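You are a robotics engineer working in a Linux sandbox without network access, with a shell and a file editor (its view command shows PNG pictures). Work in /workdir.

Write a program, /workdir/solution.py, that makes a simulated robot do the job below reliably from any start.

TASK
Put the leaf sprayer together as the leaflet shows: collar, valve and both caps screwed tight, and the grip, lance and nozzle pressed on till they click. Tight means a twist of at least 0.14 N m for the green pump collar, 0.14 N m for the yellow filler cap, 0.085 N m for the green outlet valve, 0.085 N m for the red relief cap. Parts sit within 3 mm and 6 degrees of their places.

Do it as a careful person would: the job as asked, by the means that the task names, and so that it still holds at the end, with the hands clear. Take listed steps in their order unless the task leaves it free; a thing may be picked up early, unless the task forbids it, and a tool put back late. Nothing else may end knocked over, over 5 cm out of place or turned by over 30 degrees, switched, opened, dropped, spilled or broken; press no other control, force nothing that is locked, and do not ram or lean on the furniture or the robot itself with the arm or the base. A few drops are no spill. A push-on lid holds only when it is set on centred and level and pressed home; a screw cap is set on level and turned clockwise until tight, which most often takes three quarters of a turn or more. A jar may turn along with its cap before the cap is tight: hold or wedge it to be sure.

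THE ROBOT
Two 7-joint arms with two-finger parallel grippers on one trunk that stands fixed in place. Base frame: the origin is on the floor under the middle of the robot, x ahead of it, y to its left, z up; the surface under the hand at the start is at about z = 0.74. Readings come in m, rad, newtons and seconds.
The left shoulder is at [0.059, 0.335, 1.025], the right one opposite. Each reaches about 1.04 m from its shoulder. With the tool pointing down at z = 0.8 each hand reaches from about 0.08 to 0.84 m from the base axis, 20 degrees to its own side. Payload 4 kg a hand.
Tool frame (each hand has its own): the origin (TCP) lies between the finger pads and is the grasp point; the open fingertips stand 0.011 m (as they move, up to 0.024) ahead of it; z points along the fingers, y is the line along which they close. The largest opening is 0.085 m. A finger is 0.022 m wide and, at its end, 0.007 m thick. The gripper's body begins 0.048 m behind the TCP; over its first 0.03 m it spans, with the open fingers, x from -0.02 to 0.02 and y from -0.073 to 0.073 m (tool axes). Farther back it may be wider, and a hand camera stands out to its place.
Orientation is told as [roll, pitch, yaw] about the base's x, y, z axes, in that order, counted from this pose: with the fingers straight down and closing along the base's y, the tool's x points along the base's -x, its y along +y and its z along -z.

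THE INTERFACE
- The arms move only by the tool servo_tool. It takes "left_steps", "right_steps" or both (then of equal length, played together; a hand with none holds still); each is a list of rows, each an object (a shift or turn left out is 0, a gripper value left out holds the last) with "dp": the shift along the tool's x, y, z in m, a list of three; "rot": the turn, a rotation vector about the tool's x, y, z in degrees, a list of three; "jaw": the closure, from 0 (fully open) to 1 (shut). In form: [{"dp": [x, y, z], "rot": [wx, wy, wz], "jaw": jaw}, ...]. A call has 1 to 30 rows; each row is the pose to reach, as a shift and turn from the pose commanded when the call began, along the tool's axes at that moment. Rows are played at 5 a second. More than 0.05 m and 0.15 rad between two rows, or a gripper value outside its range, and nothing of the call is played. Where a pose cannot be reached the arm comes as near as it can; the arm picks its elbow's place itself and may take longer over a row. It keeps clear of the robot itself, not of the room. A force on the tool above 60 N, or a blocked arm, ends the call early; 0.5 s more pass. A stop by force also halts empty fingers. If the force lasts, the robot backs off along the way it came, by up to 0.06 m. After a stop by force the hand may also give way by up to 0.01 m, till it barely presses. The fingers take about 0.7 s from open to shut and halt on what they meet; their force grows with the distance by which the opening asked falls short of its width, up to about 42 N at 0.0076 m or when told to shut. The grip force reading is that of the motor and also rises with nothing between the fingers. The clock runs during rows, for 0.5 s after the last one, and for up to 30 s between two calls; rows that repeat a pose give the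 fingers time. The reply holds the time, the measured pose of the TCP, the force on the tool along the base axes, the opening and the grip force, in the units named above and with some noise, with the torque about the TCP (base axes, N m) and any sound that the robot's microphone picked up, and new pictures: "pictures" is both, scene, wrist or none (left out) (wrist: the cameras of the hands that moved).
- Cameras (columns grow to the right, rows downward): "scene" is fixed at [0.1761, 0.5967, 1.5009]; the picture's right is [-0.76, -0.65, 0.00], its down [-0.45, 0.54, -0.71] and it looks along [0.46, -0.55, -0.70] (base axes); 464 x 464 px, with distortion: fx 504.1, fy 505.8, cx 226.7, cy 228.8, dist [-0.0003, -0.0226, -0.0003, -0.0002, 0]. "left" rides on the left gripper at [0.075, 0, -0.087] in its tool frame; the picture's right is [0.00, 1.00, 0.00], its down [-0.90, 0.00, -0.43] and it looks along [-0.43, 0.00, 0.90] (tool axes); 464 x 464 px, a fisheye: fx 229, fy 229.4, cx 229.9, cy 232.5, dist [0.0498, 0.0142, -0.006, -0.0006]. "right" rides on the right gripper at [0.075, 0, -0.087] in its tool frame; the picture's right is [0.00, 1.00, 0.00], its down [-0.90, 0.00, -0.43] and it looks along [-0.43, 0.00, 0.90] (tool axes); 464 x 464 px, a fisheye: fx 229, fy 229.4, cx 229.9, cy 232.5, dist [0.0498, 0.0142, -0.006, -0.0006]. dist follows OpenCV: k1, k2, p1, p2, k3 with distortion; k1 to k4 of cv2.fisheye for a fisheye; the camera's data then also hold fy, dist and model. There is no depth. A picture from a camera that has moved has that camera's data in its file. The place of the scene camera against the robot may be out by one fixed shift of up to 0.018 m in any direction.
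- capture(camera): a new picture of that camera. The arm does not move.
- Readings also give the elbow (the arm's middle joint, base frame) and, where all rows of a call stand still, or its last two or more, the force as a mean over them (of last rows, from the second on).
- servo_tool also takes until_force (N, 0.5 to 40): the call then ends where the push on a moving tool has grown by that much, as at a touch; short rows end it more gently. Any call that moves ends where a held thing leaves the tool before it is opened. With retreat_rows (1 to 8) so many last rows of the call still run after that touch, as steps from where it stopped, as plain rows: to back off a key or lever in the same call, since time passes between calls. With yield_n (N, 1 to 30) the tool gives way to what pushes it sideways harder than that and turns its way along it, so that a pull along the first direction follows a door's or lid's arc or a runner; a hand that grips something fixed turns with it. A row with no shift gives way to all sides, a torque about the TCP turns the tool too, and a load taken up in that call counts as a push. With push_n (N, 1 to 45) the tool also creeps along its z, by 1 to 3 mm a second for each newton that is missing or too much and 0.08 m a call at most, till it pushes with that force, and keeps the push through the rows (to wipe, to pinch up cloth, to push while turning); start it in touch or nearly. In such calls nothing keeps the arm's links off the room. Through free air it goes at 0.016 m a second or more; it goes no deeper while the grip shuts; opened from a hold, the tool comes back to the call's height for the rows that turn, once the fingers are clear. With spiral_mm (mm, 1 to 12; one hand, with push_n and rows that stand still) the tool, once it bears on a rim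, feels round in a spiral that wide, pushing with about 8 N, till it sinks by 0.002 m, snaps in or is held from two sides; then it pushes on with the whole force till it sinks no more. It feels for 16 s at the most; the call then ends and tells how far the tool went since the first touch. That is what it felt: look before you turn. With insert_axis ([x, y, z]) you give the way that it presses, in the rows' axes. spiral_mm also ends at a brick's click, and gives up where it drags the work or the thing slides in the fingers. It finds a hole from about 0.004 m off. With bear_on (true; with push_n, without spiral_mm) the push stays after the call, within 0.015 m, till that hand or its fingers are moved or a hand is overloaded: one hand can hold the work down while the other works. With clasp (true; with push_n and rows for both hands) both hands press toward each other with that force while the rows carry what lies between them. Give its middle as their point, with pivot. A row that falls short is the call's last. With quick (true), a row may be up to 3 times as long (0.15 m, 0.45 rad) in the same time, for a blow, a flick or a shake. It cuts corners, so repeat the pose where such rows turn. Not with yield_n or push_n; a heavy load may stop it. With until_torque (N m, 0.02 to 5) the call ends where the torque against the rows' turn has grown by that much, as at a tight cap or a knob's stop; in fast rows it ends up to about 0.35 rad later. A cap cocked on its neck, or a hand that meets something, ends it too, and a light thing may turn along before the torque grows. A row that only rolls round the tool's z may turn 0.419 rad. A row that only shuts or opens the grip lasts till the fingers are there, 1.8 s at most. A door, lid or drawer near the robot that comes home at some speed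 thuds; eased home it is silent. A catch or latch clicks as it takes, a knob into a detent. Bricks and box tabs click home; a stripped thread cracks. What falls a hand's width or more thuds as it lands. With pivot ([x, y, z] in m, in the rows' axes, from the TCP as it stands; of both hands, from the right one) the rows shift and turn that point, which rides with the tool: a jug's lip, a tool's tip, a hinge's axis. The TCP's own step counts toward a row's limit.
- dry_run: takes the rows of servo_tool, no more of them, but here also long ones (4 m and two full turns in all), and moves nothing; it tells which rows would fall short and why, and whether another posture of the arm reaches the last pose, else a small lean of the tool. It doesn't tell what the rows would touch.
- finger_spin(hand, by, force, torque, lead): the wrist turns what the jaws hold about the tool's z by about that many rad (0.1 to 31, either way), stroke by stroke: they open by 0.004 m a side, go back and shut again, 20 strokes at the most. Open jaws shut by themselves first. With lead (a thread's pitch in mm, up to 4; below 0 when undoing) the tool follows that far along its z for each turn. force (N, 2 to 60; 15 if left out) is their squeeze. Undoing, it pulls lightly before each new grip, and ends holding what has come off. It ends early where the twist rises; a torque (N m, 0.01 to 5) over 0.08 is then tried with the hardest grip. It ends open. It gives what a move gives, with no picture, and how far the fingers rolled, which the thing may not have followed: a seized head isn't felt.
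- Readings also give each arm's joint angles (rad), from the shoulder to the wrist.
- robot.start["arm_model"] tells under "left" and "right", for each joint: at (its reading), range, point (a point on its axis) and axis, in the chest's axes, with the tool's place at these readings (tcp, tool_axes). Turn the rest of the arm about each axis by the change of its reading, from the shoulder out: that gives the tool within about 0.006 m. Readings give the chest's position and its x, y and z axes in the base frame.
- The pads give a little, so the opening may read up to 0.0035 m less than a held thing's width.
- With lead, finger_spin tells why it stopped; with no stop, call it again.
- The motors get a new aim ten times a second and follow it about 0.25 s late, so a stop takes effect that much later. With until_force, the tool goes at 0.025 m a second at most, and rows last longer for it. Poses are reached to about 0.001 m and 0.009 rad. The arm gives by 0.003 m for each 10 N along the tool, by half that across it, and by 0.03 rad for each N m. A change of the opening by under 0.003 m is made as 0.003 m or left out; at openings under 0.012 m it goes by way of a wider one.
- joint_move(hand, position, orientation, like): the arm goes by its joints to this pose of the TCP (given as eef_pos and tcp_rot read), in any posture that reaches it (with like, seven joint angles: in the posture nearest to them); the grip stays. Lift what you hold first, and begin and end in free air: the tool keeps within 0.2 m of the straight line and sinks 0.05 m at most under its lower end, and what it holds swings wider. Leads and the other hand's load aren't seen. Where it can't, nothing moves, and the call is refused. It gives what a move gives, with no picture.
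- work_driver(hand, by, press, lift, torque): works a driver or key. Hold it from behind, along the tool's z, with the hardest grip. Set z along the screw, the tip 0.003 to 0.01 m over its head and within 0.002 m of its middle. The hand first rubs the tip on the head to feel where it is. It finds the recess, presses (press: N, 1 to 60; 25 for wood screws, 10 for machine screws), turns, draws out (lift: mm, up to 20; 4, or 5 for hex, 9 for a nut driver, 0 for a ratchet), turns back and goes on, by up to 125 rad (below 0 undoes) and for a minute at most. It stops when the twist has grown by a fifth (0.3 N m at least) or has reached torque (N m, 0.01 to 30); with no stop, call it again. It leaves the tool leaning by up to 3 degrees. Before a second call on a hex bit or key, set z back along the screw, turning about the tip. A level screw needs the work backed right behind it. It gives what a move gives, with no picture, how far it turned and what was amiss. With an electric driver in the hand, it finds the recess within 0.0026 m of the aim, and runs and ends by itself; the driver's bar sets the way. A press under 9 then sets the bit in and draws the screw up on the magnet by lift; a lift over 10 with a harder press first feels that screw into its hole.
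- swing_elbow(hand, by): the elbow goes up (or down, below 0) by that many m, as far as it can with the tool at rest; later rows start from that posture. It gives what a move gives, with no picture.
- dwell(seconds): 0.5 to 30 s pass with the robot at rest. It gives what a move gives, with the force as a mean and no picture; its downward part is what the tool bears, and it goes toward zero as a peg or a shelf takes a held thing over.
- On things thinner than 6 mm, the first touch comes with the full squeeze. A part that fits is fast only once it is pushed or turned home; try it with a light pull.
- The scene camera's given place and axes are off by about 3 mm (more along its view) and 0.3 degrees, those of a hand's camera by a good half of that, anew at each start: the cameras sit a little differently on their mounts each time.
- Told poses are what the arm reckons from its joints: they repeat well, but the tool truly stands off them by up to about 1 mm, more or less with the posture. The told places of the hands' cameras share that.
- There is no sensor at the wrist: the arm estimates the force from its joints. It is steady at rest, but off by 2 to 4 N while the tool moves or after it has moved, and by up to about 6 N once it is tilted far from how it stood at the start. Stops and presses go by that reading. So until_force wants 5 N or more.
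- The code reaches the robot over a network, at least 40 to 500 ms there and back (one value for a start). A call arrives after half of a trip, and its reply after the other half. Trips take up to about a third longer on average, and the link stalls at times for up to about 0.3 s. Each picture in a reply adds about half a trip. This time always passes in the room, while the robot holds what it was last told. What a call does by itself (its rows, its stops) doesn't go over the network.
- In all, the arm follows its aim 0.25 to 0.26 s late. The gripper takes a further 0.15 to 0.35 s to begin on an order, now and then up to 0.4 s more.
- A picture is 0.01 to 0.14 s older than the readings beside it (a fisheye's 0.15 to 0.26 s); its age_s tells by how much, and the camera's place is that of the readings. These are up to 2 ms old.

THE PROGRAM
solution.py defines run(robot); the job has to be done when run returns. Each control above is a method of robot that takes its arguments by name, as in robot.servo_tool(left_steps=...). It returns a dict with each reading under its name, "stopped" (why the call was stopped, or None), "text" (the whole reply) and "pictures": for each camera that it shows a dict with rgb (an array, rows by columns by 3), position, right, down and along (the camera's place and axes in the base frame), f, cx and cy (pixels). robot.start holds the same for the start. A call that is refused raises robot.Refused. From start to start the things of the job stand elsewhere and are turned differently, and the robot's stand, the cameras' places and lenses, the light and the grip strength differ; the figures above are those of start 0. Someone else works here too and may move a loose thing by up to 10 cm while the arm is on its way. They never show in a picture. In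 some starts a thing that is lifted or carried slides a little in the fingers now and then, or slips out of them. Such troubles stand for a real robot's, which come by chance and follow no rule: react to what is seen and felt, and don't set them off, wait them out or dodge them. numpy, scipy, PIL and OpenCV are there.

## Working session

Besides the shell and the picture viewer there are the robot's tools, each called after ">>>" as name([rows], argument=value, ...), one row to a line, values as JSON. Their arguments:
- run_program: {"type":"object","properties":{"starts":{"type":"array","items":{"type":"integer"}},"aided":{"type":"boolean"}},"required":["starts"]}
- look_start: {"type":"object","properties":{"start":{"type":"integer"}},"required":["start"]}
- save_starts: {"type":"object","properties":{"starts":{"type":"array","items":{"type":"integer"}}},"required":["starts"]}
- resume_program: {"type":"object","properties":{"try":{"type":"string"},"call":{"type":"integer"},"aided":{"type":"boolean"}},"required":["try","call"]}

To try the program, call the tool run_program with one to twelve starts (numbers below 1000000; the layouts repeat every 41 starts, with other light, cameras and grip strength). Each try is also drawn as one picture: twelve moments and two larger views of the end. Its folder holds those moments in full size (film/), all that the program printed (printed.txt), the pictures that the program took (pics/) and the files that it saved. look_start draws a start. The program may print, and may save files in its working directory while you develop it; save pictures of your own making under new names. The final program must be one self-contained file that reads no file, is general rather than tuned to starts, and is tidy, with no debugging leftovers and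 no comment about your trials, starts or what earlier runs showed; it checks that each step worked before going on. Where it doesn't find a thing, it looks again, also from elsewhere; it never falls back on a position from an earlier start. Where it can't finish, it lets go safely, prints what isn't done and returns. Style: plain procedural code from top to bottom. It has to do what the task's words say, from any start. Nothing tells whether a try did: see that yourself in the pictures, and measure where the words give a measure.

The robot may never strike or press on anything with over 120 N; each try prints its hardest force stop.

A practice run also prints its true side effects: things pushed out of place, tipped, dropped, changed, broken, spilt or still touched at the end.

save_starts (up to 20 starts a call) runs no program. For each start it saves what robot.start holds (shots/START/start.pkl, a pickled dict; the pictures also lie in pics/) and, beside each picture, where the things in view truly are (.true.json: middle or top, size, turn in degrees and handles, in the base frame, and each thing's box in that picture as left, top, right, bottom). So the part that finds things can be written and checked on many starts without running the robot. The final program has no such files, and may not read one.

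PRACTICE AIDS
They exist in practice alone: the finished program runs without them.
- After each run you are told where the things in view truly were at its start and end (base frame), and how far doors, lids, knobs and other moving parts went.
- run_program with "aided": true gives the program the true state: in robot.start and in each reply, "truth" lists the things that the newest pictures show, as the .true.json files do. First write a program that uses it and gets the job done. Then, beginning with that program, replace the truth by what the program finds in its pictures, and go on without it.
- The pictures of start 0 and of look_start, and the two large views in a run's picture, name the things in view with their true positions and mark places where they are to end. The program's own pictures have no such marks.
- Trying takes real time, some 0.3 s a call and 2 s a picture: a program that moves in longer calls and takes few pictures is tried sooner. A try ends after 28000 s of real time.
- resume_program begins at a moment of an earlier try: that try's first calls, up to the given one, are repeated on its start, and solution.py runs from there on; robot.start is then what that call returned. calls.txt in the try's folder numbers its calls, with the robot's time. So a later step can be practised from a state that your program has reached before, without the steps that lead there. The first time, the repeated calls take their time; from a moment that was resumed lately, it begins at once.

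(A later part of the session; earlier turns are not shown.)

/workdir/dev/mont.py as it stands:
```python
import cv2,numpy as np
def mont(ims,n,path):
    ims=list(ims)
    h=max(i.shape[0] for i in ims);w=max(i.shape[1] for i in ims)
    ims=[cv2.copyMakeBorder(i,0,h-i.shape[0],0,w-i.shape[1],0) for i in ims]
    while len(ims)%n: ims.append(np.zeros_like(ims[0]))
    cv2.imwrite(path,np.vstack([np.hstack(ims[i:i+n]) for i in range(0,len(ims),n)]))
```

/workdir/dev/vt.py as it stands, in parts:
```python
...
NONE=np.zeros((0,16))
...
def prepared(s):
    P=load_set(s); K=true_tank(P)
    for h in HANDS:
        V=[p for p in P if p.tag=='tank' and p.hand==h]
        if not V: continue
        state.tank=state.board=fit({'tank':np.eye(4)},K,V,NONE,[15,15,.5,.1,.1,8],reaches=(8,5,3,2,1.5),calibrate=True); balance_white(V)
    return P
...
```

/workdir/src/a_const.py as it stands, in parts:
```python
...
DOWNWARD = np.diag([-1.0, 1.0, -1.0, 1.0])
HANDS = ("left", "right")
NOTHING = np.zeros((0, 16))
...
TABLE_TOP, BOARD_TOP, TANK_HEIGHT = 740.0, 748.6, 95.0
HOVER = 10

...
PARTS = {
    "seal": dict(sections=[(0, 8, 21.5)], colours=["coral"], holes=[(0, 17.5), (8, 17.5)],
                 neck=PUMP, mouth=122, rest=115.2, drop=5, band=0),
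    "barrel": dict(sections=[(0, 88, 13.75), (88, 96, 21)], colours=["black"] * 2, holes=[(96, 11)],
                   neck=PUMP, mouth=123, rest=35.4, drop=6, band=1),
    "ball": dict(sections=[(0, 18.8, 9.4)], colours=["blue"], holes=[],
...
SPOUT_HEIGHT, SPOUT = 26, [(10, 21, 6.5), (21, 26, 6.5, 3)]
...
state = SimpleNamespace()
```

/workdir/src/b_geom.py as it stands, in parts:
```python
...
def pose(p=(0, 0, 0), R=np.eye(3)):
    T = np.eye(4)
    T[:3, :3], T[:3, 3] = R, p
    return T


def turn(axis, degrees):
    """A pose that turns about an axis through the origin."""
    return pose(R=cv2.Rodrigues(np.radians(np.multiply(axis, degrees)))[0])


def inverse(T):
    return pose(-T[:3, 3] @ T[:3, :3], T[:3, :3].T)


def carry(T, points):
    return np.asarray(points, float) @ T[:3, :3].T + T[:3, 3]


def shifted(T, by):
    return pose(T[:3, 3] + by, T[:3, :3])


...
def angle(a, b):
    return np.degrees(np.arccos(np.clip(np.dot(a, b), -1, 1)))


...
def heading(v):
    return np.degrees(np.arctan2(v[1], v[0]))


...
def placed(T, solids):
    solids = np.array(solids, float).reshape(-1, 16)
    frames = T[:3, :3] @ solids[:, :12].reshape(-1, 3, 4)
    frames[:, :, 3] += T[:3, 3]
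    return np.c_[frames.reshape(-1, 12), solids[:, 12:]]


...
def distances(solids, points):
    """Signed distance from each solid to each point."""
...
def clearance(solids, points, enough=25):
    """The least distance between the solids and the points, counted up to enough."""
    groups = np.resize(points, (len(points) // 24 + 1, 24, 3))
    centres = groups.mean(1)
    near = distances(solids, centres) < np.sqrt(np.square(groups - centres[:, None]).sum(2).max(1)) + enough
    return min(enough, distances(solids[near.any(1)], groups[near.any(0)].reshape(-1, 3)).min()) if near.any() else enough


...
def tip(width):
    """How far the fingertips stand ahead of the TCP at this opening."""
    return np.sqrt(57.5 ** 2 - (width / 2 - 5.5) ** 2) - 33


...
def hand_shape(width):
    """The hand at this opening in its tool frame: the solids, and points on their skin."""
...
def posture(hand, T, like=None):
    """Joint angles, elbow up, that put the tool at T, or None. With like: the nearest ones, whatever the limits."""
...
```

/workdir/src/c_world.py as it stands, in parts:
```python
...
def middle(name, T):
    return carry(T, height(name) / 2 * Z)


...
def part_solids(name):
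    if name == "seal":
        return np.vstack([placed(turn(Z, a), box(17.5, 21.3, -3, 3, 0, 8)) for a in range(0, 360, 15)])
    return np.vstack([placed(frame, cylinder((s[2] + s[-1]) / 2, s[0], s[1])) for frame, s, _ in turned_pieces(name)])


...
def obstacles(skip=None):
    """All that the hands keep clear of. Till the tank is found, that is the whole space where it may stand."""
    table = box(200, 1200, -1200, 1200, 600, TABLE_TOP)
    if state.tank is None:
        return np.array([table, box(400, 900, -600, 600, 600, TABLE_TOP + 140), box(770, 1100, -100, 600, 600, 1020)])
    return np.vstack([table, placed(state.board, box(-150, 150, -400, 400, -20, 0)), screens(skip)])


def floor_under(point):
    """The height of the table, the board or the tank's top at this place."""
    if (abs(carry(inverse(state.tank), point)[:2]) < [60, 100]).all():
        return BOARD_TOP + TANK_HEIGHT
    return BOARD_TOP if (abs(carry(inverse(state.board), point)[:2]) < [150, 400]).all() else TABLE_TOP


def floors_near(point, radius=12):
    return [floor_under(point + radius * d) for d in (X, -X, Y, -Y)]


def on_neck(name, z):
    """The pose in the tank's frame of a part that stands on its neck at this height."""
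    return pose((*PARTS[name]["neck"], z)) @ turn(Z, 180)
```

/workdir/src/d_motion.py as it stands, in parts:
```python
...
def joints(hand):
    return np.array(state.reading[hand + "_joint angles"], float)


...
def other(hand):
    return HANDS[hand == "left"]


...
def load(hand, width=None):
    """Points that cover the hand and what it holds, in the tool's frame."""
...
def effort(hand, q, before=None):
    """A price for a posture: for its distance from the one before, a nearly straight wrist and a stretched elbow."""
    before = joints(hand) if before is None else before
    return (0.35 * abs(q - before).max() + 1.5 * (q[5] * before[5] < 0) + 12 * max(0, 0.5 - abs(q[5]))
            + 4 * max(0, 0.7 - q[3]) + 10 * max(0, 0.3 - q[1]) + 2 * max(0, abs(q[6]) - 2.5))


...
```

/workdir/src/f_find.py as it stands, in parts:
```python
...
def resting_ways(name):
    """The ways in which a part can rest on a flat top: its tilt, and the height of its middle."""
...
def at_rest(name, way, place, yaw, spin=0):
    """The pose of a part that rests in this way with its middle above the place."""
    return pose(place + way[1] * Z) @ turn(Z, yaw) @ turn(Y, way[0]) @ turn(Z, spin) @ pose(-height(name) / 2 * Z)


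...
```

View /workdir/start0/pics/000_scene.png

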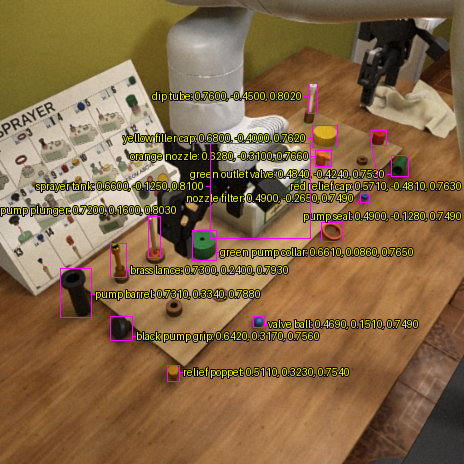

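```bash
cd /workdir && cat dev/collect.py dev/ds.py dev/truth.py; ls runs runs/016_start0 | head -70; python3 - <<'E'
import json
d=json.load(open('shots/0/pics/000_scene.true.json')) if __import__('os').path.exists('shots/0/pics/000_scene.true.json') else None
print(type(d)); 
for t in (d if isinstance(d,list) else d.get('things',d)): print(t)
E
```

```text
import pickle
TRUE={'seal':'pump seal','barrel':'pump barrel','ball':'valve ball','plunger':'pump plunger','collar':'green pump collar','grip':'black pump grip','poppet':'relief poppet','strainer':'filler strainer','red cap':'red relief cap','yellow cap':'yellow filler cap','dip tube':'dip tube','valve':'green outlet valve','lance':'brass lance','filter':'nozzle filter','nozzle':'orange nozzle'}
def run(robot):
    state.robot=robot; state.reading=robot.start; state.aim={h:measured(h) for h in HANDS}; state.held={}; state.loose={}; state.mounted={}; state.at_work=None
    truth={t['name']:t for t in robot.start['truth']}
    state.tank=state.board=pose(np.array([*truth['sprayer tank']['centre'][:2],0])*1000+[0,25.5,BOARD_TOP])
    shots=[]
    def shot(h,tag,r=None):
        r=r or robot.capture(camera=h); truth.update({t['name']:t for t in r['truth']})
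        shots.append(dict(tag=tag,hand=h,pic=r['pictures'][h],reading={k:v for k,v in state.reading.items() if k not in('pictures','truth')},truth=r['truth']))
        for n,tn in TRUE.items():
            if tn in truth:
                t=truth[tn]; c=np.array(t['centre'])*1000; c[2]=t['foot_top_z'][1]*1000-height(n); state.loose[n]=pose(c)
        return shots[-1]['pic']['position']*1000
    def see(h,target,d,tag,unlike=()):
        v=viewpoint(np.array(target,float),d,(h,),unlike)
        if not v: print('no view',tag); return
        t=state.reading['time']
        try: travel(h,v[1])
        except Trouble as e: print('TROUBLE',tag,e); return
        print(tag,h,round(state.reading['time']-t,1),joints(h).round(1),posture(h,v[1]).round(1)); return shot(h,tag)
    for h in HANDS: shot(h,'start',robot.start)
    K=state.tank[:3,3]
    state.at_work='left'
    for h,sg,names in(('right',-1,['strainer','dip tube','yellow cap','nozzle','red cap','valve','filter']),('left',1,['seal','ball','poppet','grip','collar','lance','plunger','barrel'])):
        for x,y in((-130,330),(70,330),(120,60),(-140,80)): see(h,K+[x,sg*y,0],230,'survey')
        eyes=[]
        for i in range(4):
            e=see(h,K+[0,0,115],55,'tank',eyes)
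            if e is not None: eyes.append(e)
        for n in names:
            if TRUE[n] not in truth: print('unseen',n); continue
            eyes=[]
            for d in(85,55):
                e=see(h,np.array(truth[TRUE[n]]['centre'])*1000,d+max(0,height(n)/2-20),n,eyes)
                if e is not None: eyes.append(e)
    pickle.dump(shots,open('shots.pkl','wb'))
import sys,pickle,glob; sys.path.insert(0,'/workdir/dev')
import numpy as np,cv2
from mont import mont
np.set_printoptions(suppress=True,precision=2,linewidth=170)
def shots(s): return pickle.load(open(f'/workdir/runs/016_start{s}/shots.pkl','rb'))
import json
def truth(s):
    d={}
    for c in ['scene','left','right']:
        for t in json.load(open(f'/workdir/shots/{s}/pics/000_{c}.true.json'))['things']: d[t['name']]=t
    return d
runs:
004_start1
005_start1
006_start2
007_start40
008_start28
009_start6
010_start6
011_start6
012_start6
013_start6
014_start6
015_start6
016_start0
016_start12
016_start18
016_start19
016_start26
016_start29
016_start7
016_start9

runs/016_start0:
calls.txt
film
film.png
pics
printed.txt
shots.pkl
solution.py
<class 'dict'>
{'name': 'pump seal', 'centre': [0.49, -0.128, 0.749], 'size': [0.043, 0.043, 0.008], 'yaw': 109.0, 'tilt': 13, 'foot_top_z': [0.739, 0.758], 'box': [321, 222, 342, 241]}
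{'name': 'pump barrel', 'centre': [0.731, 0.334, 0.788], 'size': [0.042, 0.042, 0.096], 'yaw': -91.0, 'tilt': 0, 'foot_top_z': [0.74, 0.836], 'box': [60, 268, 91, 317]}
{'name': 'valve ball', 'centre': [0.469, 0.151, 0.749], 'size': [0.019, 0.019, 0.019], 'yaw': -95.0, 'tilt': 0, 'foot_top_z': [0.74, 0.759], 'box': [253, 316, 264, 327]}
{'name': 'pump plunger', 'centre': [0.72, 0.16, 0.803], 'size': [0.021, 0.021, 0.109], 'yaw': -90.0, 'tilt': 0, 'foot_top_z': [0.749, 0.858], 'box': [148, 216, 160, 257]}
{'name': 'filler strainer', 'centre': [0.796, -0.208, 0.775], 'size': [0.05, 0.05, 0.052], 'yaw': 156.0, 'tilt': 0, 'foot_top_z': [0.749, 0.801]}
{'name': 'dip tube', 'centre': [0.76, -0.45, 0.802], 'size': [0.019, 0.019, 0.106], 'yaw': -90.0, 'tilt': 0, 'foot_top_z': [0.749, 0.855], 'box': [308, 83, 317, 113]}
{'name': 'nozzle filter', 'centre': [0.49, -0.265, 0.749], 'size': [0.016, 0.016, 0.019], 'yaw': 100.0, 'tilt': 0, 'foot_top_z': [0.74, 0.759], 'box': [360, 193, 369, 202]}
{'name': 'relief poppet', 'centre': [0.511, 0.323, 0.754], 'size': [0.019, 0.019, 0.028], 'yaw': -24.0, 'tilt': 0, 'foot_top_z': [0.74, 0.768], 'box': [167, 365, 179, 381]}
{'name': 'green pump collar', 'centre': [0.661, 0.086, 0.765], 'size': [0.054, 0.054, 0.033], 'yaw': 0.0, 'tilt': 0, 'foot_top_z': [0.749, 0.782], 'box': [192, 230, 216, 260]}
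{'name': 'black pump grip', 'centre': [0.642, 0.317, 0.756], 'size': [0.04, 0.04, 0.029], 'yaw': -136.0, 'tilt': 55, 'foot_top_z': [0.726, 0.785], 'box': [110, 316, 132, 340]}
{'name': 'yellow filler cap', 'centre': [0.68, -0.4, 0.762], 'size': [0.059, 0.059, 0.027], 'yaw': -90.0, 'tilt': 0, 'foot_top_z': [0.749, 0.776], 'box': [312, 125, 337, 147]}
{'name': 'green outlet valve', 'centre': [0.484, -0.424, 0.753], 'size': [0.03, 0.035, 0.059], 'yaw': -3.0, 'tilt': 94, 'foot_top_z': [0.732, 0.774], 'box': [391, 155, 408, 176]}
{'name': 'brass lance', 'centre': [0.73, 0.24, 0.793], 'size': [0.018, 0.018, 0.089], 'yaw': -90.0, 'tilt': 0, 'foot_top_z': [0.749, 0.838], 'box': [110, 243, 126, 277]}
{'name': 'orange nozzle', 'centre': [0.628, -0.31, 0.766], 'size': [0.024, 0.038, 0.034], 'yaw': -90.0, 'tilt': 0, 'foot_top_z': [0.749, 0.783], 'box': [315, 150, 331, 166]}
{'name': 'red relief cap', 'centre': [0.571, -0.481, 0.763], 'size': [0.03, 0.03, 0.028], 'yaw': -118.0, 'tilt': 0, 'foot_top_z': [0.749, 0.777], 'box': [371, 130, 386, 145]}
{'name': 'sprayer tank', 'centre': [0.66, -0.125, 0.81], 'size': [0.251, 0.12, 0.122], 'yaw': -90.0, 'tilt': 0, 'foot_top_z': [0.749, 0.87], 'box': [210, 143, 310, 238]}
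```

```bash
cd /workdir && sed -n '/^def run/,$p' runs/011_start6/solution.py | head -70; cat runs/011_start6/printed.txt | cut -c1-260 | head -60
```

```text
def run(robot):
    init(robot)
    T={t['name']:t for t in robot.start['truth']}
    C=lambda n:np.array(T[n]['centre']); TOP=lambda n:T[n]['centre'][2]+T[n]['size'][2]/2
    go('right',([0.42,-0.4,1.05],rpy(0,0,-90)))
    h='left'; P=PORT['pump']; off=np.array([-0.0175,0,0])
    p,R=pick(h,C('pump seal')+off,TOP('pump seal'),.002,.005,90)
    up(h,.03); tell(h,'pump seal')
    z=K[2]+.115+(p[2]-0.7486)
    above(h,P+off,z+.012,R,.95); tell(h,'pump seal'); down(h,.012); tell(h,'pump seal'); print(grip(h,.016)); up(h,.04); tell(h,'pump seal','sprayer tank')
    p,R=pick(h,C('pump barrel'),TOP('pump barrel'),.042,.007,60)
    z=K[2]+.035+(p[2]-0.7486)
    up(h,.03); go(h,([.62,.11,.99],R))
    above(h,P,z+.092,R,1.0);  down(h,.096);  grip(h,.06); up(h,.04); tell(h,'pump barrel','pump seal','sprayer tank')
    p,R=pick(h,C('valve ball'),TOP('valve ball'),.019,.0125,90)
    above(h,P,K[2]+.131+.001+tip(.019),R,.95); print(grip(h,.03),extra(S['r'])); up(h,.03)
    p,R=pick(h,C('pump plunger'),TOP('pump plunger'),.008,.02,60)
    z=K[2]+.131+(p[2]-0.7486)
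    up(h,.03); go(h,([.60,.18,1.0],R))
    above(h,P+[.002,.002,0],z+.005,R,1.01); down(h,.015); tell(h,'pump plunger','pump barrel'); push(h,10,4); tell(h,'pump plunger','pump barrel','sprayer tank'); down(h,.07)
    q,Q=S[h]; c=P+[0,0,.062]; M=rot('y',-4.5); go(h,(c+M@(q-c),M@Q),astep=2,quiet=False)
    grip(h,.03); up(h,.04); T2=tell(h,'pump plunger','valve ball','pump barrel','sprayer tank')
    b=np.array(T2['valve ball']['centre']); e=np.array(T2['pump plunger']['centre'])-b; top=b+e*2.1; print(top-K)
    p,R=pick(h,C('green pump collar'),TOP('green pump collar'),.054,.018,180)
    o=p[2]-0.7486; print('o',o)
    above(h,top,K[2]+.172+o,R,.98); tell(h,'green pump collar','pump plunger'); down(h,.039); tell(h,'green pump collar','pump plunger')
    if S[h][0][2]-o-K[2]>.136: push(h,8,5); tell(h,'green pump collar','pump plunger')
grip (0.008, 28.8)
   TRUE pump seal ([-142.0, 160.5, 35.4], -18.0, 4)
   TRUE pump seal ([0.0, 57.5, 132.4], -18.0, 4)
left t 15.9 err [-0.4  0.2  3.5] 0.28 F [-1.3, 1.4, 1.1] T [-0.29, -0.07, 0.04] w 0.008 stopped in row 3 (left hand): the force on the tool changed by as much as w {}
   z 0.1462
   TRUE pump seal ([0.0, 57.5, 123.4], -18.0, 4)
(0.0159, 0.0)
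   TRUE pump seal ([0.0, 57.5, 119.4], -18.0, 0)
   TRUE sprayer tank ([0.0, -25.5, 61.4], -90.0, 0)
grip (0.042, 28.8)
left t 32.4 err [ 0.  -0.3  3.4] 0.31 F [-0.8, 0.8, 3.0] T [-0.04, 0.16, 0.0] w 0.042  {}
   z 0.1462
   TRUE pump barrel ([1.0, 58.5, 83.4], -90.0, 0)
   TRUE pump seal ([0.0, 57.5, 119.4], -18.0, 0)
   TRUE sprayer tank ([0.0, -25.5, 61.4], -90.0, 0)
grip (0.0188, 28.8)
(0.0304, 0.1) {'heard': 'thud'}
grip (0.008, 28.8)
left t 56.0 err [-0.2  0.4  6.4] 0.33 F [0.2, 1.1, -3.3] T [-0.19, 0.12, 0.08] w 0.008 stopped in row 4 (left hand): the force on the tool changed by as much as w {}
   z 0.2408
   TRUE pump plunger ([2.0, 59.5, 183.4], -90.0, 1)
   TRUE pump barrel ([1.0, 58.5, 83.4], -90.0, 0)
left t 78.1 [  1.8  59.7 167.4] [-0.015, 0.004, 1.054] F [-1.3, -0.7, 6.0] T [-0.17, -0.25, 0.09] w 0.008 j7 1.457 {'the left tool went since the first touch': [0.0001, 0.0003, -0.002]}
   TRUE pump plunger ([3.0, 58.5, 111.4], -81.0, 3)
   TRUE pump barrel ([3.0, 55.5, 83.4], -90.0, 0)
   TRUE sprayer tank ([2.0, -28.5, 61.4], -90.0, 0)
left t 79.5 err [ 0.4  0.1 70.5] 0.52 F [0.6, -0.2, -0.4] T [-0.35, 0.0, 0.02] w 0.008 stopped in row 3 (left hand): the force on the tool changed by as much as w {}
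   z 0.1679
left t 80.7 err [-0.9  1.2 -0. ] 0.61 F [2.9, 1.5, 0.7] T [-0.34, 0.04, -0.05] w 0.008  {}
left t 82.7 err [-1.7  1.1 -1.7] 0.65 F [-1.2, 1.7, -1.7] T [-0.35, -0.18, 0.09] w 0.0296  {}
   TRUE pump plunger ([-3.0, 60.5, 112.4], -83.0, 6)
   TRUE valve ball ([1.0, 57.5, 48.4], 83.0, 5)
   TRUE pump barrel ([1.0, 57.5, 83.4], -90.0, 0)
   TRUE sprayer tank ([1.0, -26.5, 61.4], -90.0, 0)
[-0.0074  0.0638  0.1828]
left t 88.3 err [-2.3  2.1  2.2] 0.6 F [-0.7, 0.9, -1.5] T [-0.31, -0.12, 0.01] w 0.0696  {}
left t 89.4 err [-3.   2.9  1.2] 0.68 F [-0.3, 0.6, 0.5] T [-0.11, -0.04, 0.0] w 0.0696  {}
grip (0.054, 28.1)
o 0.035229166503893405
   TRUE green pump collar ([-4.0, 62.5, 187.4], -22.0, 1)
   TRUE pump plunger ([-3.0, 59.5, 112.4], -83.0, 6)
left t 97.3 err [ 0.2 -0.1  0.1] 0.44 F [-0.7, 1.1, -0.2] T [-0.16, -0.1, -0.05] w 0.054  {}
   z 0.1683
   TRUE green pump collar ([-4.0, 63.5, 149.4], -22.0, 1)
   TRUE pump plunger ([-2.0, 60.5, 112.4], -83.0, 5)
```

```bash
cd /workdir && python3 -c "
import cv2
im=cv2.imread('dev/leaf.png'); print(im.shape); cv2.imwrite('dev/leaf_s.png',cv2.resize(im,None,fx=0.6,fy=0.6,interpolation=cv2.INTER_AREA))"
```

```text
(1546, 2091, 3)
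```

View /workdir/dev/leaf_s.png

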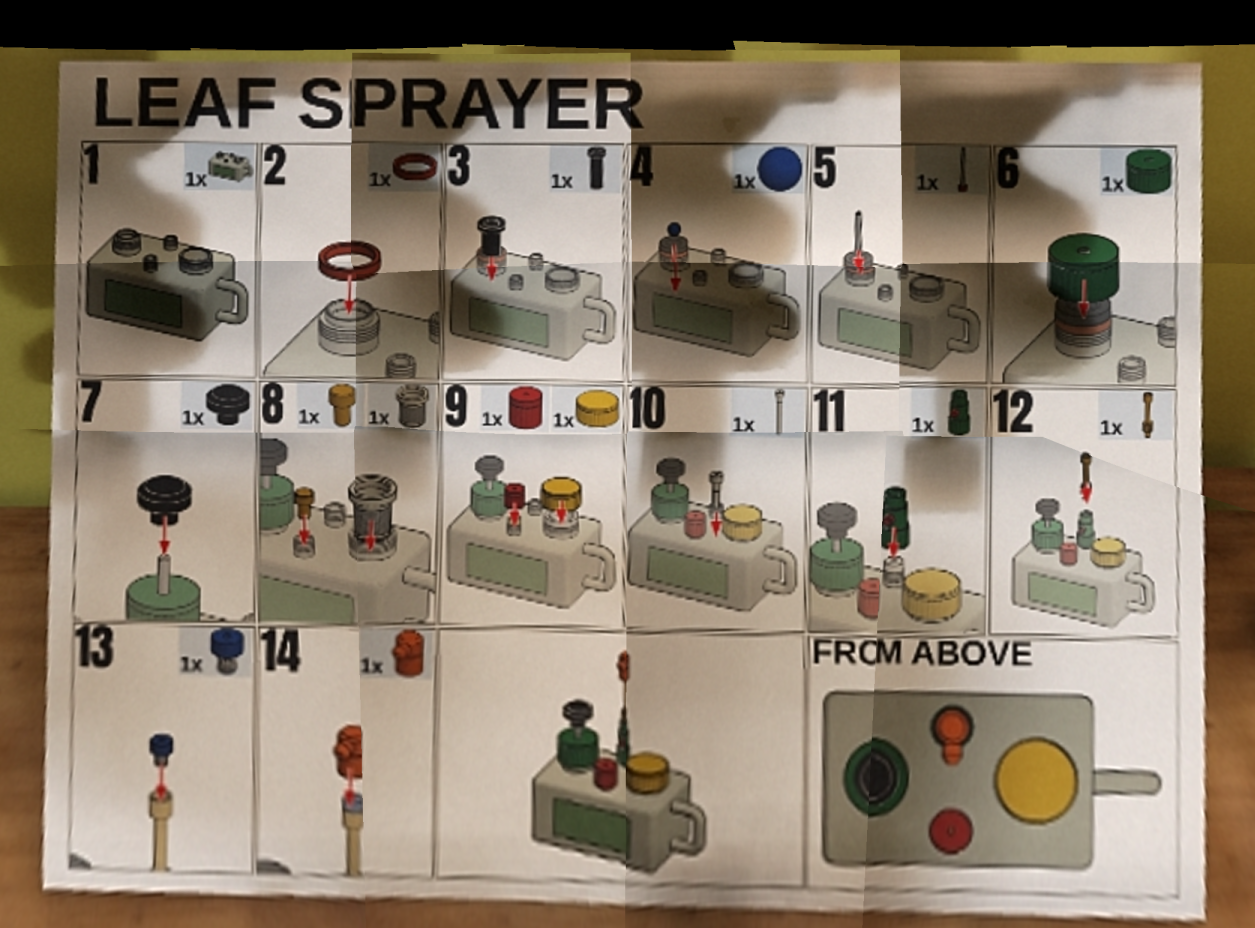

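```bash
cd /workdir && cat > src/h_plan.py <<'E'


# ---------------------------------------------------------------- choosing grasps

def grip_width(name):
    return 8 if name == "seal" else round(2 * PARTS[name]["sections"][PARTS[name]["band"]][2])


@functools.lru_cache(None)
def grasps(name):
    """The ways to hold a part, cheapest first: a price, the tool's lean from the part's axis, its pose in the part's frame.

    The seal is pinched by its wall, all else across its band.
    """
    z0, z1 = (5.4, 13.4) if name == "ball" else PARTS[name]["sections"][PARTS[name]["band"]][:2]
    width, offset, full = grip_width(name), 17.55 * (name == "seal"), min(z1 - z0 - 1, 16)
    axis, fingers = np.arange(z0 + 0.25, z1, 0.5)[:, None] * Z, hand_shape(width + 1)[1]
    solids, found = part_solids(name)[:-len(SPOUT) if name == "nozzle" else None], []
    for lean in [0] + [sign * a for a in (8, 16, 24, 34, 45, 56, 68, 80, 90, 120, 135, 150) for sign in (1, -1)]:
        for across in {round(a * np.sin(np.radians(lean))) for a in ((1, 4, 7, 11) if abs(lean) > 30 else (4,))}:
            wanted = [max(share * full, 4.5) for share in (0.5, 0.75, 1)]
            for level in np.arange(z0 - 8, z1 + 8)[::1 if abs(lean) > 90 else -1]:
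                G = pose((-across, offset, level)) @ turn(Y, lean) @ DOWNWARD @ pose(-tip(width) * Z)
                x, _, z = carry(inverse(G), axis).T
                contact = 0.5 * ((abs(x) < 10) & (z < tip(width) - 0.5) & (z > tip(width) - 36)).sum()
                if wanted and contact >= wanted[0]:
                    wanted = [length for length in wanted if length > contact]
                    if all(clearance(solids, carry(G, fingers) + by * Z, 1) > -0.1 for by in (-1, 1)):
                        found.append((5 * max(0, 1 - contact / full) + abs(lean) / 16 + 0.4 * (abs(lean) > 30 > 10 * abs(across)), lean, G))
    return sorted(found, key=lambda g: g[0])


def backed(T, by):
    return T @ pose(-by * Z)


def slant(tool):
    return angle(tool[:3, 2], -Z)


def reachable(hand, poses):
    """The posture at the first of the poses, if the arm gets from there to the others too."""
    found = []
    for T in poses:
        found.append(posture(hand, T))
        if found[-1] is None or abs(found[-1] - found[0]).max() > 0.9:
            return None
    return found[0]


def crowding(name, T, width, solids, own):
    """A price for how near the hand comes to things as it opens to the width at T and backs away; None if it touches."""
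    shut, wide = hand_shape(grip_width(name) + 1)[1], hand_shape(width)[1]
    floor, things = solids[:2], solids[2:]
    room = 8
    for U, points in ((T, shut), (T, wide), (backed(T, 18), wide), (backed(T, 40), wide)):
        seen = carry(U, points)
        if clearance(floor, seen, 2) < 1.2 or clearance(own, seen, 2) < (-0.2 if points is shut else 1.5):
            return None
        room = min(room, clearance(things, seen, 8))
        if room < 1.2:
            return None
    return (8 - room) / 5


def spins(T, G):
    """The grasp G turned round the axis of a part at T: turns and tool poses, without those from below."""
    lying = abs(T[2, 2]) < 0.8
    for spin in heading(-T[2, :3]) * lying + np.arange(0, 360, 15):
        tool = T @ turn(Z, spin) @ G
        if tool[2, 2] < 0.1:
            yield spin, tool


def placings(hand, G, targets):
    """The tool poses within reach that bring a part, held in the grasp G, to one of the targets."""
    found = [SimpleNamespace(target=t, spin=spin, tool=tool, q=posture(hand, tool), checked=False)
             for t in targets for spin, tool in ([(0, t.pose @ G)] if t.fixed else spins(t.pose, G))]
    return [place for place in found if place.q is not None]


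def room_to_place(name, hand, place, solids):
    """The price of the crowding where a part is set down; None if the hand cannot do it."""
    tool, rise = place.tool, place.target.rise
    if reachable(hand, [tool, backed(tool, 45), shifted(tool, rise * Z)]) is None:
        return None
    for up in np.arange(10, rise, 15):
        if clearance(solids, carry(shifted(tool, up * Z), hand_shape(grip_width(name))[1]), 3) < 2:
            return None
    return crowding(name, tool, grip_width(name) + 7, solids, NOTHING)


def best_placing(name, hand, places, q, solids, limit=np.inf):
    """The price and the placing that is cheapest from the posture q; no placing if none is under the limit."""
    best = None
    for price, place in sorted(((effort(hand, p.q, q) + p.target.price, p) for p in places), key=lambda p: p[0]):
        if price >= limit:
            break
        if not place.checked:
            place.checked, place.crowding = True, room_to_place(name, hand, place, solids)
        if place.crowding is not None and price + place.crowding < limit:
            limit, best = price + place.crowding, place
    return limit, best


def plan_move(name, targets):
    """The best hand, grasp and opening with which to take a loose part to one of the targets, or None.

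    A target has the part's lowest pose, the height from which it is lowered there, a price, and whether its turn is fixed.
    """
    P, solids, best, limit = state.loose[name], obstacles(name), None, np.inf
    own, sided = placed(P, part_solids(name)), name == "nozzle"
    for base, _, G in grasps(name):
        tools = [(spin, tool) for spin, tool in spins(P, G) if slant(tool) < 66] if base + 0.5 < limit else []
        for hand in HANDS:
            picks = [(spin, tool, posture(hand, tool)) for spin, tool in tools]
            picks = [(base + 2.5 * (state.at_work == other(hand)) + effort(hand, q) + slant(tool) / 25, spin, tool, q)
                     for spin, tool, q in picks if q is not None]
            places, taken = None, 0
            for price, spin, tool, q in sorted(picks, key=lambda p: p[0]):
                if taken == (8 if sided else 2) or price >= limit:
                    break
                if reachable(hand, [tool, backed(tool, 45), shifted(tool, 35 * Z)]) is None:
                    continue
                if sided or places is None:
                    places = placings(hand, turn(Z, spin) @ G, targets)
                for width in grip_width(name) + np.array([16, 9]) if places else ():
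                    tight = crowding(name, tool, width, solids, own)
                    if tight is not None:
                        taken, price = taken + 1, price + tight + (width < grip_width(name) + 16)
                        rest, place = best_placing(name, hand, places, q, solids, limit - price)
                        if place:
                            limit, best = price + rest, SimpleNamespace(hand=hand, grasp=turn(Z, spin) @ G, width=width)
                        break
    return best


def plan_place(hand, targets):
    """The best placing for what the hand holds, or None."""
    name, H = state.held[hand]
    return best_placing(name, hand, placings(hand, inverse(H), targets), joints(hand), obstacles(name))[1]


def neck_targets(name):
    part = PARTS[name]
    low = (part["rest"] if "twist" in part else part.get("home", part["rest"])) + part["drop"]
    return [SimpleNamespace(pose=state.tank @ on_neck(name, low), rise=part["mouth"] + HOVER - low, fixed=name == "nozzle", price=0)]


def free_places(count):
    """Clear spots on the table or the board, in front of the tank where both arms reach."""
    things = obstacles()[2:]
    places = [np.array([x, y, floor_under((x, y, 0))]) for x in range(400, 620, 20) for y in range(-300, 301, 25)]
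    places = [p for p in places if len(set(floors_near(p, 50))) == 1 and p[2] <= BOARD_TOP]
    merits = np.minimum(distances(things, np.array(places) + 10 * Z).min(0), 110) - [np.hypot(p[0] - 480, p[1]) / 8 for p in places]
    chosen = []
    for k in np.argsort(-merits):
        if len(chosen) < count and all(np.linalg.norm(places[k] - p) > 90 for p in chosen):
            chosen.append(places[k])
    return chosen


def stopovers(name, lying):
    """Targets at which a part can be set down, to be taken up again in a better grasp."""
    radius = max(s[2] for s in PARTS[name]["sections"])
    if lying:
        poses = [(at_rest(name, (90, radius + up), place, yaw), up / 3)
                 for place in free_places(2) for yaw in (130, 180, 230) for up in (1, 9)]
    else:
        poses = [(pose(place + Z), 0) for place in free_places(3)]
    return [SimpleNamespace(pose=T, rise=HOVER, fixed=False, price=price) for T, price in poses]


def plan_stroke(name):
    """The best hand and grasp to turn a cap, the turn at which to begin, and how far the hand can go clockwise."""
    P, solids, best = state.tank @ on_neck(name, PARTS[name]["home"]), obstacles(name), None
    for base, lean, G in grasps(name):
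        if abs(lean) > 30 or best and base + abs(lean) / 16 + 1 >= best.price:
            continue
        tools = [P @ turn(Z, yaw) @ G for yaw in range(0, 360, 10)]
        postures = {hand: [reachable(hand, [tool, backed(tool, 40)]) for tool in tools] for hand in HANDS}
        clear = [any(postures[hand][k] is not None for hand in HANDS)
                 and all(clearance(solids, carry(tool, hand_shape(grip_width(name) + extra)[1]), 4) > 3 for extra in (0, 9))
                 for k, tool in enumerate(tools)]
        for hand in HANDS:
            run = []
            for k in range(72, -1, -1):
                q = postures[hand][k % 36]
                usable = q is not None and abs(q[5]) > 0.4 and clear[k % 36] and k > 0
                if run and not (usable and abs(q - run[-1][1]).max() < 0.4):
                    span = 10 * (run[0][0] - run[-1][0])
                    price = base + abs(lean) / 16 + 300 / (span + 1) + 2.5 * (state.at_work == other(hand))
                    if span >= 30 and (not best or price < best.price):
                        best = SimpleNamespace(price=price, hand=hand, grasp=G, yaw=10 * run[0][0], span=span)
                    run = []
                if usable:
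                    run.append((k, q))
    return best
E
sed -i 's/neck=PUMP, mouth=122, rest=115.2, drop=5/neck=PUMP, mouth=122, rest=115.2, drop=6/; s/^HOVER = 10/HOVER = 16/' src/a_const.py
cat > dev/t11.py <<'E'
exec(open('/workdir/dev/vt.py').read())
REF=pickle.load(open('/workdir/dev/ref.pkl','rb'))[0]
for s in map(int,sys.argv[1:]):
    P=prepared(s); state.loose={n:T for n,T in REF[s].items() if n in PARTS}; state.at_work='left'; state.done=[]
    for n in PARTS:
        if n not in state.loose: continue
        t=time.time(); ng=len(grasps(n)); t1=time.time(); out=''
        for k in range(3):
            tg=neck_targets(n); pl=plan_move(n,tg); direct=pl is not None
            if not pl: tg=stopovers(n,state.loose[n][2,2]<-.7); pl=plan_move(n,tg)
            if not pl: out+=' NONE'; break
            tool=state.loose[n]@pl.grasp; h=pl.hand; state.at_work=h; state.reading[h+'_joint angles']=posture(h,tool)
            state.held={h:(n,inverse(pl.grasp))}; pc=plan_place(h,tg); state.held={}
            if not pc: out+=' NOPLACE'; break
            U=pc.tool; state.reading[h+'_joint angles']=posture(h,U)
            out+=' %s%s slant %d>%d cam%+d tipz %.0f w%d q6 %.1f %.1f'%('' if direct else 'STAGE ',h[0],slant(tool),slant(U),100*U[2,0],carry(pl.grasp,tip(grip_width(n))*Z)[2],pl.width-grip_width(n),posture(h,tool)[5],posture(h,U)[5])
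            if direct: break
            T=pc.target.pose@turn(Z,pc.spin); c=middle(n,T); way=min(resting_ways(n),key=lambda w:abs(w[0]-angle(T[:3,2],Z)))
            state.loose[n]=at_rest(n,way,np.r_[c[:2],floor_under(c)],heading(T[:3,2])) if way[0] else shifted(T,-Z)
        del state.loose[n]; state.mounted[n]=on_neck(n,PARTS[n].get('home',PARTS[n]['rest'])); t2=time.time()
        if 'twist' in PARTS[n]:
            st=plan_stroke(n); out+=' | '+('%s slant %d span %d'%(st.hand[0],slant(st.grasp),st.span) if st else 'NO STROKE')
        state.done.append(n)
        print(s,n,ng,out,'t %.1f %.1f %.1f'%(t1-t,t2-t1,time.time()-t2),flush=True)
E
export OMP_NUM_THREADS=1 OPENBLAS_NUM_THREADS=1; (python3 dev/t11.py 0 18 > /tmp/a.txt 2>&1 & python3 dev/t11.py 7 9 > /tmp/b.txt 2>&1; wait); cat /tmp/a.txt /tmp/b.txt
```

```text
0 seal 57  r slant 13>0 cam+0 tipz 3 w16 q6 0.3 1.4 t 0.6 1.9 0.0
0 barrel 213  l slant 7>7 cam+13 tipz 88 w16 q6 1.2 1.3 t 0.3 0.2 0.0
0 ball 237  l slant 8>7 cam+13 tipz 5 w16 q6 0.5 1.3 t 0.3 0.8 0.0
0 plunger 157  l slant 16>15 cam+27 tipz 91 w16 q6 0.9 1.1 t 0.5 0.1 0.0
0 collar 225  l slant 7>7 cam+13 tipz 16 w16 q6 0.9 1.3 | r slant 0 span 310 t 0.3 0.3 1.9
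0 grip 237  l slant 42>15 cam+27 tipz 15 w16 q6 1.4 1.1 t 0.3 0.1 0.0
0 poppet 237  l slant 8>7 cam+13 tipz 18 w16 q6 0.5 1.3 t 0.2 0.5 0.0
0 strainer 237  r slant 8>7 cam+13 tipz 42 w16 q6 1.2 1.0 t 0.3 0.6 0.0
0 red cap 225  r slant 0>0 cam+0 tipz 11 w16 q6 0.8 1.2 | r slant 0 span 100 t 0.3 0.4 1.0
0 yellow cap 225  r slant 0>0 cam+0 tipz 10 w16 q6 1.0 1.3 | r slant 0 span 310 t 0.3 0.3 0.2
0 dip tube 237  r slant 7>7 cam+13 tipz 96 w16 q6 1.3 1.3 t 0.3 0.7 0.0
0 valve 80  r slant 15>89 cam+99 tipz 59 w16 q6 0.3 1.7 | r slant 7 span 160 t 0.2 0.6 0.1
0 lance 233  r slant 34>33 cam+55 tipz 78 w16 q6 0.7 0.7 t 0.4 0.2 0.0
0 filter 237  r slant 7>7 cam-13 tipz 11 w16 q6 0.5 1.5 t 0.3 0.7 0.0
0 nozzle 225  r slant 8>7 cam+13 tipz 15 w16 q6 0.7 1.5 t 0.4 0.2 0.0
18 seal 57  l slant 22>0 cam+0 tipz 3 w16 q6 0.4 1.3 t 0.0 1.0 0.0
18 barrel 213  l slant 16>15 cam-27 tipz 89 w16 q6 1.2 1.1 t 0.0 0.5 0.0
18 ball 237  l slant 0>0 cam+0 tipz 5 w16 q6 0.4 1.4 t 0.0 1.0 0.0
18 plunger 157  l slant 0>0 cam+0 tipz 90 w16 q6 1.2 1.4 t 0.0 0.0 0.0
18 collar 225  l slant 13>0 cam+0 tipz 16 w16 q6 0.9 1.3 | l slant 0 span 320 t 0.0 0.6 0.2
18 grip 237  l slant 0>0 cam+0 tipz 14 w16 q6 1.0 1.4 t 0.0 0.0 0.0
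18 poppet 237  l slant 0>0 cam+0 tipz 18 w16 q6 0.7 1.3 t 0.0 0.4 0.0
18 strainer 237  r slant 16>15 cam+27 tipz 43 w16 q6 1.1 0.8 t 0.0 0.8 0.0
18 red cap 225  r slant 0>0 cam+0 tipz 11 w16 q6 0.7 1.2 | r slant 0 span 100 t 0.0 0.3 0.9
18 yellow cap 225  r slant 0>0 cam+0 tipz 10 w16 q6 0.8 1.2 | r slant 0 span 320 t 0.0 0.4 0.2
18 dip tube 237  r slant 0>0 cam+0 tipz 96 w16 q6 1.3 1.3 t 0.0 0.7 0.0
18 valve 80  r slant 26>68 cam+92 tipz 57 w16 q6 1.2 1.6 | r slant 0 span 310 t 0.0 0.2 0.1
18 lance 233  l slant 16>15 cam+27 tipz 76 w16 q6 0.8 1.3 t 0.0 0.2 0.0
18 filter 237  NONE t 0.0 3.6 0.0
18 nozzle 225  NONE t 0.0 6.1 0.0
7 seal 57  STAGE l slant 0>0 cam+0 tipz 3 w16 q6 0.8 0.8 STAGE l slant 0>0 cam+0 tipz 2 w16 q6 0.8 0.7 STAGE l slant 0>0 cam+0 tipz 2 w16 q6 0.7 0.8 t 0.6 3.2 0.0
7 barrel 213  l slant 16>15 cam-27 tipz 89 w16 q6 0.9 1.2 t 0.3 0.3 0.0
7 ball 237  l slant 8>7 cam+13 tipz 5 w16 q6 0.7 1.4 t 0.2 0.6 0.0
7 plunger 157  l slant 16>15 cam+27 tipz 91 w16 q6 1.0 1.2 t 0.5 0.1 0.0
7 collar 225  l slant 16>15 cam+27 tipz 17 w16 q6 0.7 1.0 | l slant 15 span 120 t 0.3 0.5 1.2
7 grip 237  l slant 15>15 cam+27 tipz 15 w16 q6 0.6 1.1 t 0.3 0.1 0.0
7 poppet 237  l slant 8>7 cam+13 tipz 18 w16 q6 0.7 1.4 t 0.2 0.5 0.0
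7 strainer 237  r slant 8>7 cam+13 tipz 42 w16 q6 1.1 1.2 t 0.3 0.4 0.0
7 red cap 225  r slant 0>0 cam+0 tipz 11 w16 q6 0.7 1.5 | r slant 0 span 100 t 0.3 0.4 0.7
7 yellow cap 225  r slant 8>7 cam+13 tipz 10 w16 q6 0.9 1.2 | r slant 0 span 320 t 0.3 0.4 0.2
7 dip tube 237  r slant 15>16 cam+27 tipz 97 w16 q6 1.0 1.1 t 0.3 0.2 0.0
7 valve 80  r slant 39>56 cam+82 tipz 56 w16 q6 0.6 1.4 | r slant 15 span 90 t 0.3 0.5 0.2
7 lance 233  l slant 24>23 cam+40 tipz 76 w16 q6 0.8 1.1 t 0.4 0.2 0.0
7 filter 237  l slant 23>23 cam+40 tipz 12 w16 q6 0.5 1.2 t 0.2 0.9 0.0
7 nozzle 225  NONE t 0.4 4.4 0.0
9 seal 57  l slant 0>0 cam+0 tipz 3 w16 q6 0.6 1.2 t 0.0 0.6 0.0
9 barrel 213  l slant 30>55 cam+82 tipz 97 w16 q6 1.5 1.6 t 0.0 1.7 0.0
9 ball 237  l slant 8>8 cam-14 tipz 5 w16 q6 0.5 1.4 t 0.0 2.0 0.0
9 plunger 157  l slant 0>0 cam+0 tipz 90 w16 q6 1.2 1.3 t 0.0 0.1 0.0
9 collar 225  l slant 7>7 cam+13 tipz 20 w16 q6 1.1 1.0 | l slant 0 span 310 t 0.0 2.1 0.3
9 grip 237  l slant 0>0 cam+0 tipz 14 w16 q6 0.8 1.4 t 0.0 0.0 0.0
9 poppet 237  l slant 7>7 cam-13 tipz 18 w16 q6 0.6 1.3 t 0.0 1.3 0.0
9 strainer 237  r slant 8>7 cam+13 tipz 42 w16 q6 1.1 1.0 t 0.0 0.6 0.0
9 red cap 225  r slant 1>89 cam-99 tipz 22 w16 q6 0.5 1.6 | r slant 0 span 100 t 0.0 2.0 0.8
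9 yellow cap 225  r slant 0>0 cam+0 tipz 10 w16 q6 0.9 1.2 | r slant 0 span 310 t 0.0 0.4 0.1
9 dip tube 237  r slant 7>7 cam+13 tipz 96 w16 q6 1.1 1.2 t 0.0 0.5 0.0
9 valve 80  r slant 26>68 cam+92 tipz 57 w16 q6 0.5 1.6 | r slant 0 span 320 t 0.0 0.3 0.1
9 lance 233  l slant 8>7 cam+13 tipz 75 w16 q6 0.9 1.4 t 0.0 0.1 0.0
9 filter 237  l slant 15>15 cam+27 tipz 12 w16 q6 1.1 1.3 t 0.0 0.6 0.0
9 nozzle 225  NONE t 0.0 5.8 0.0
```

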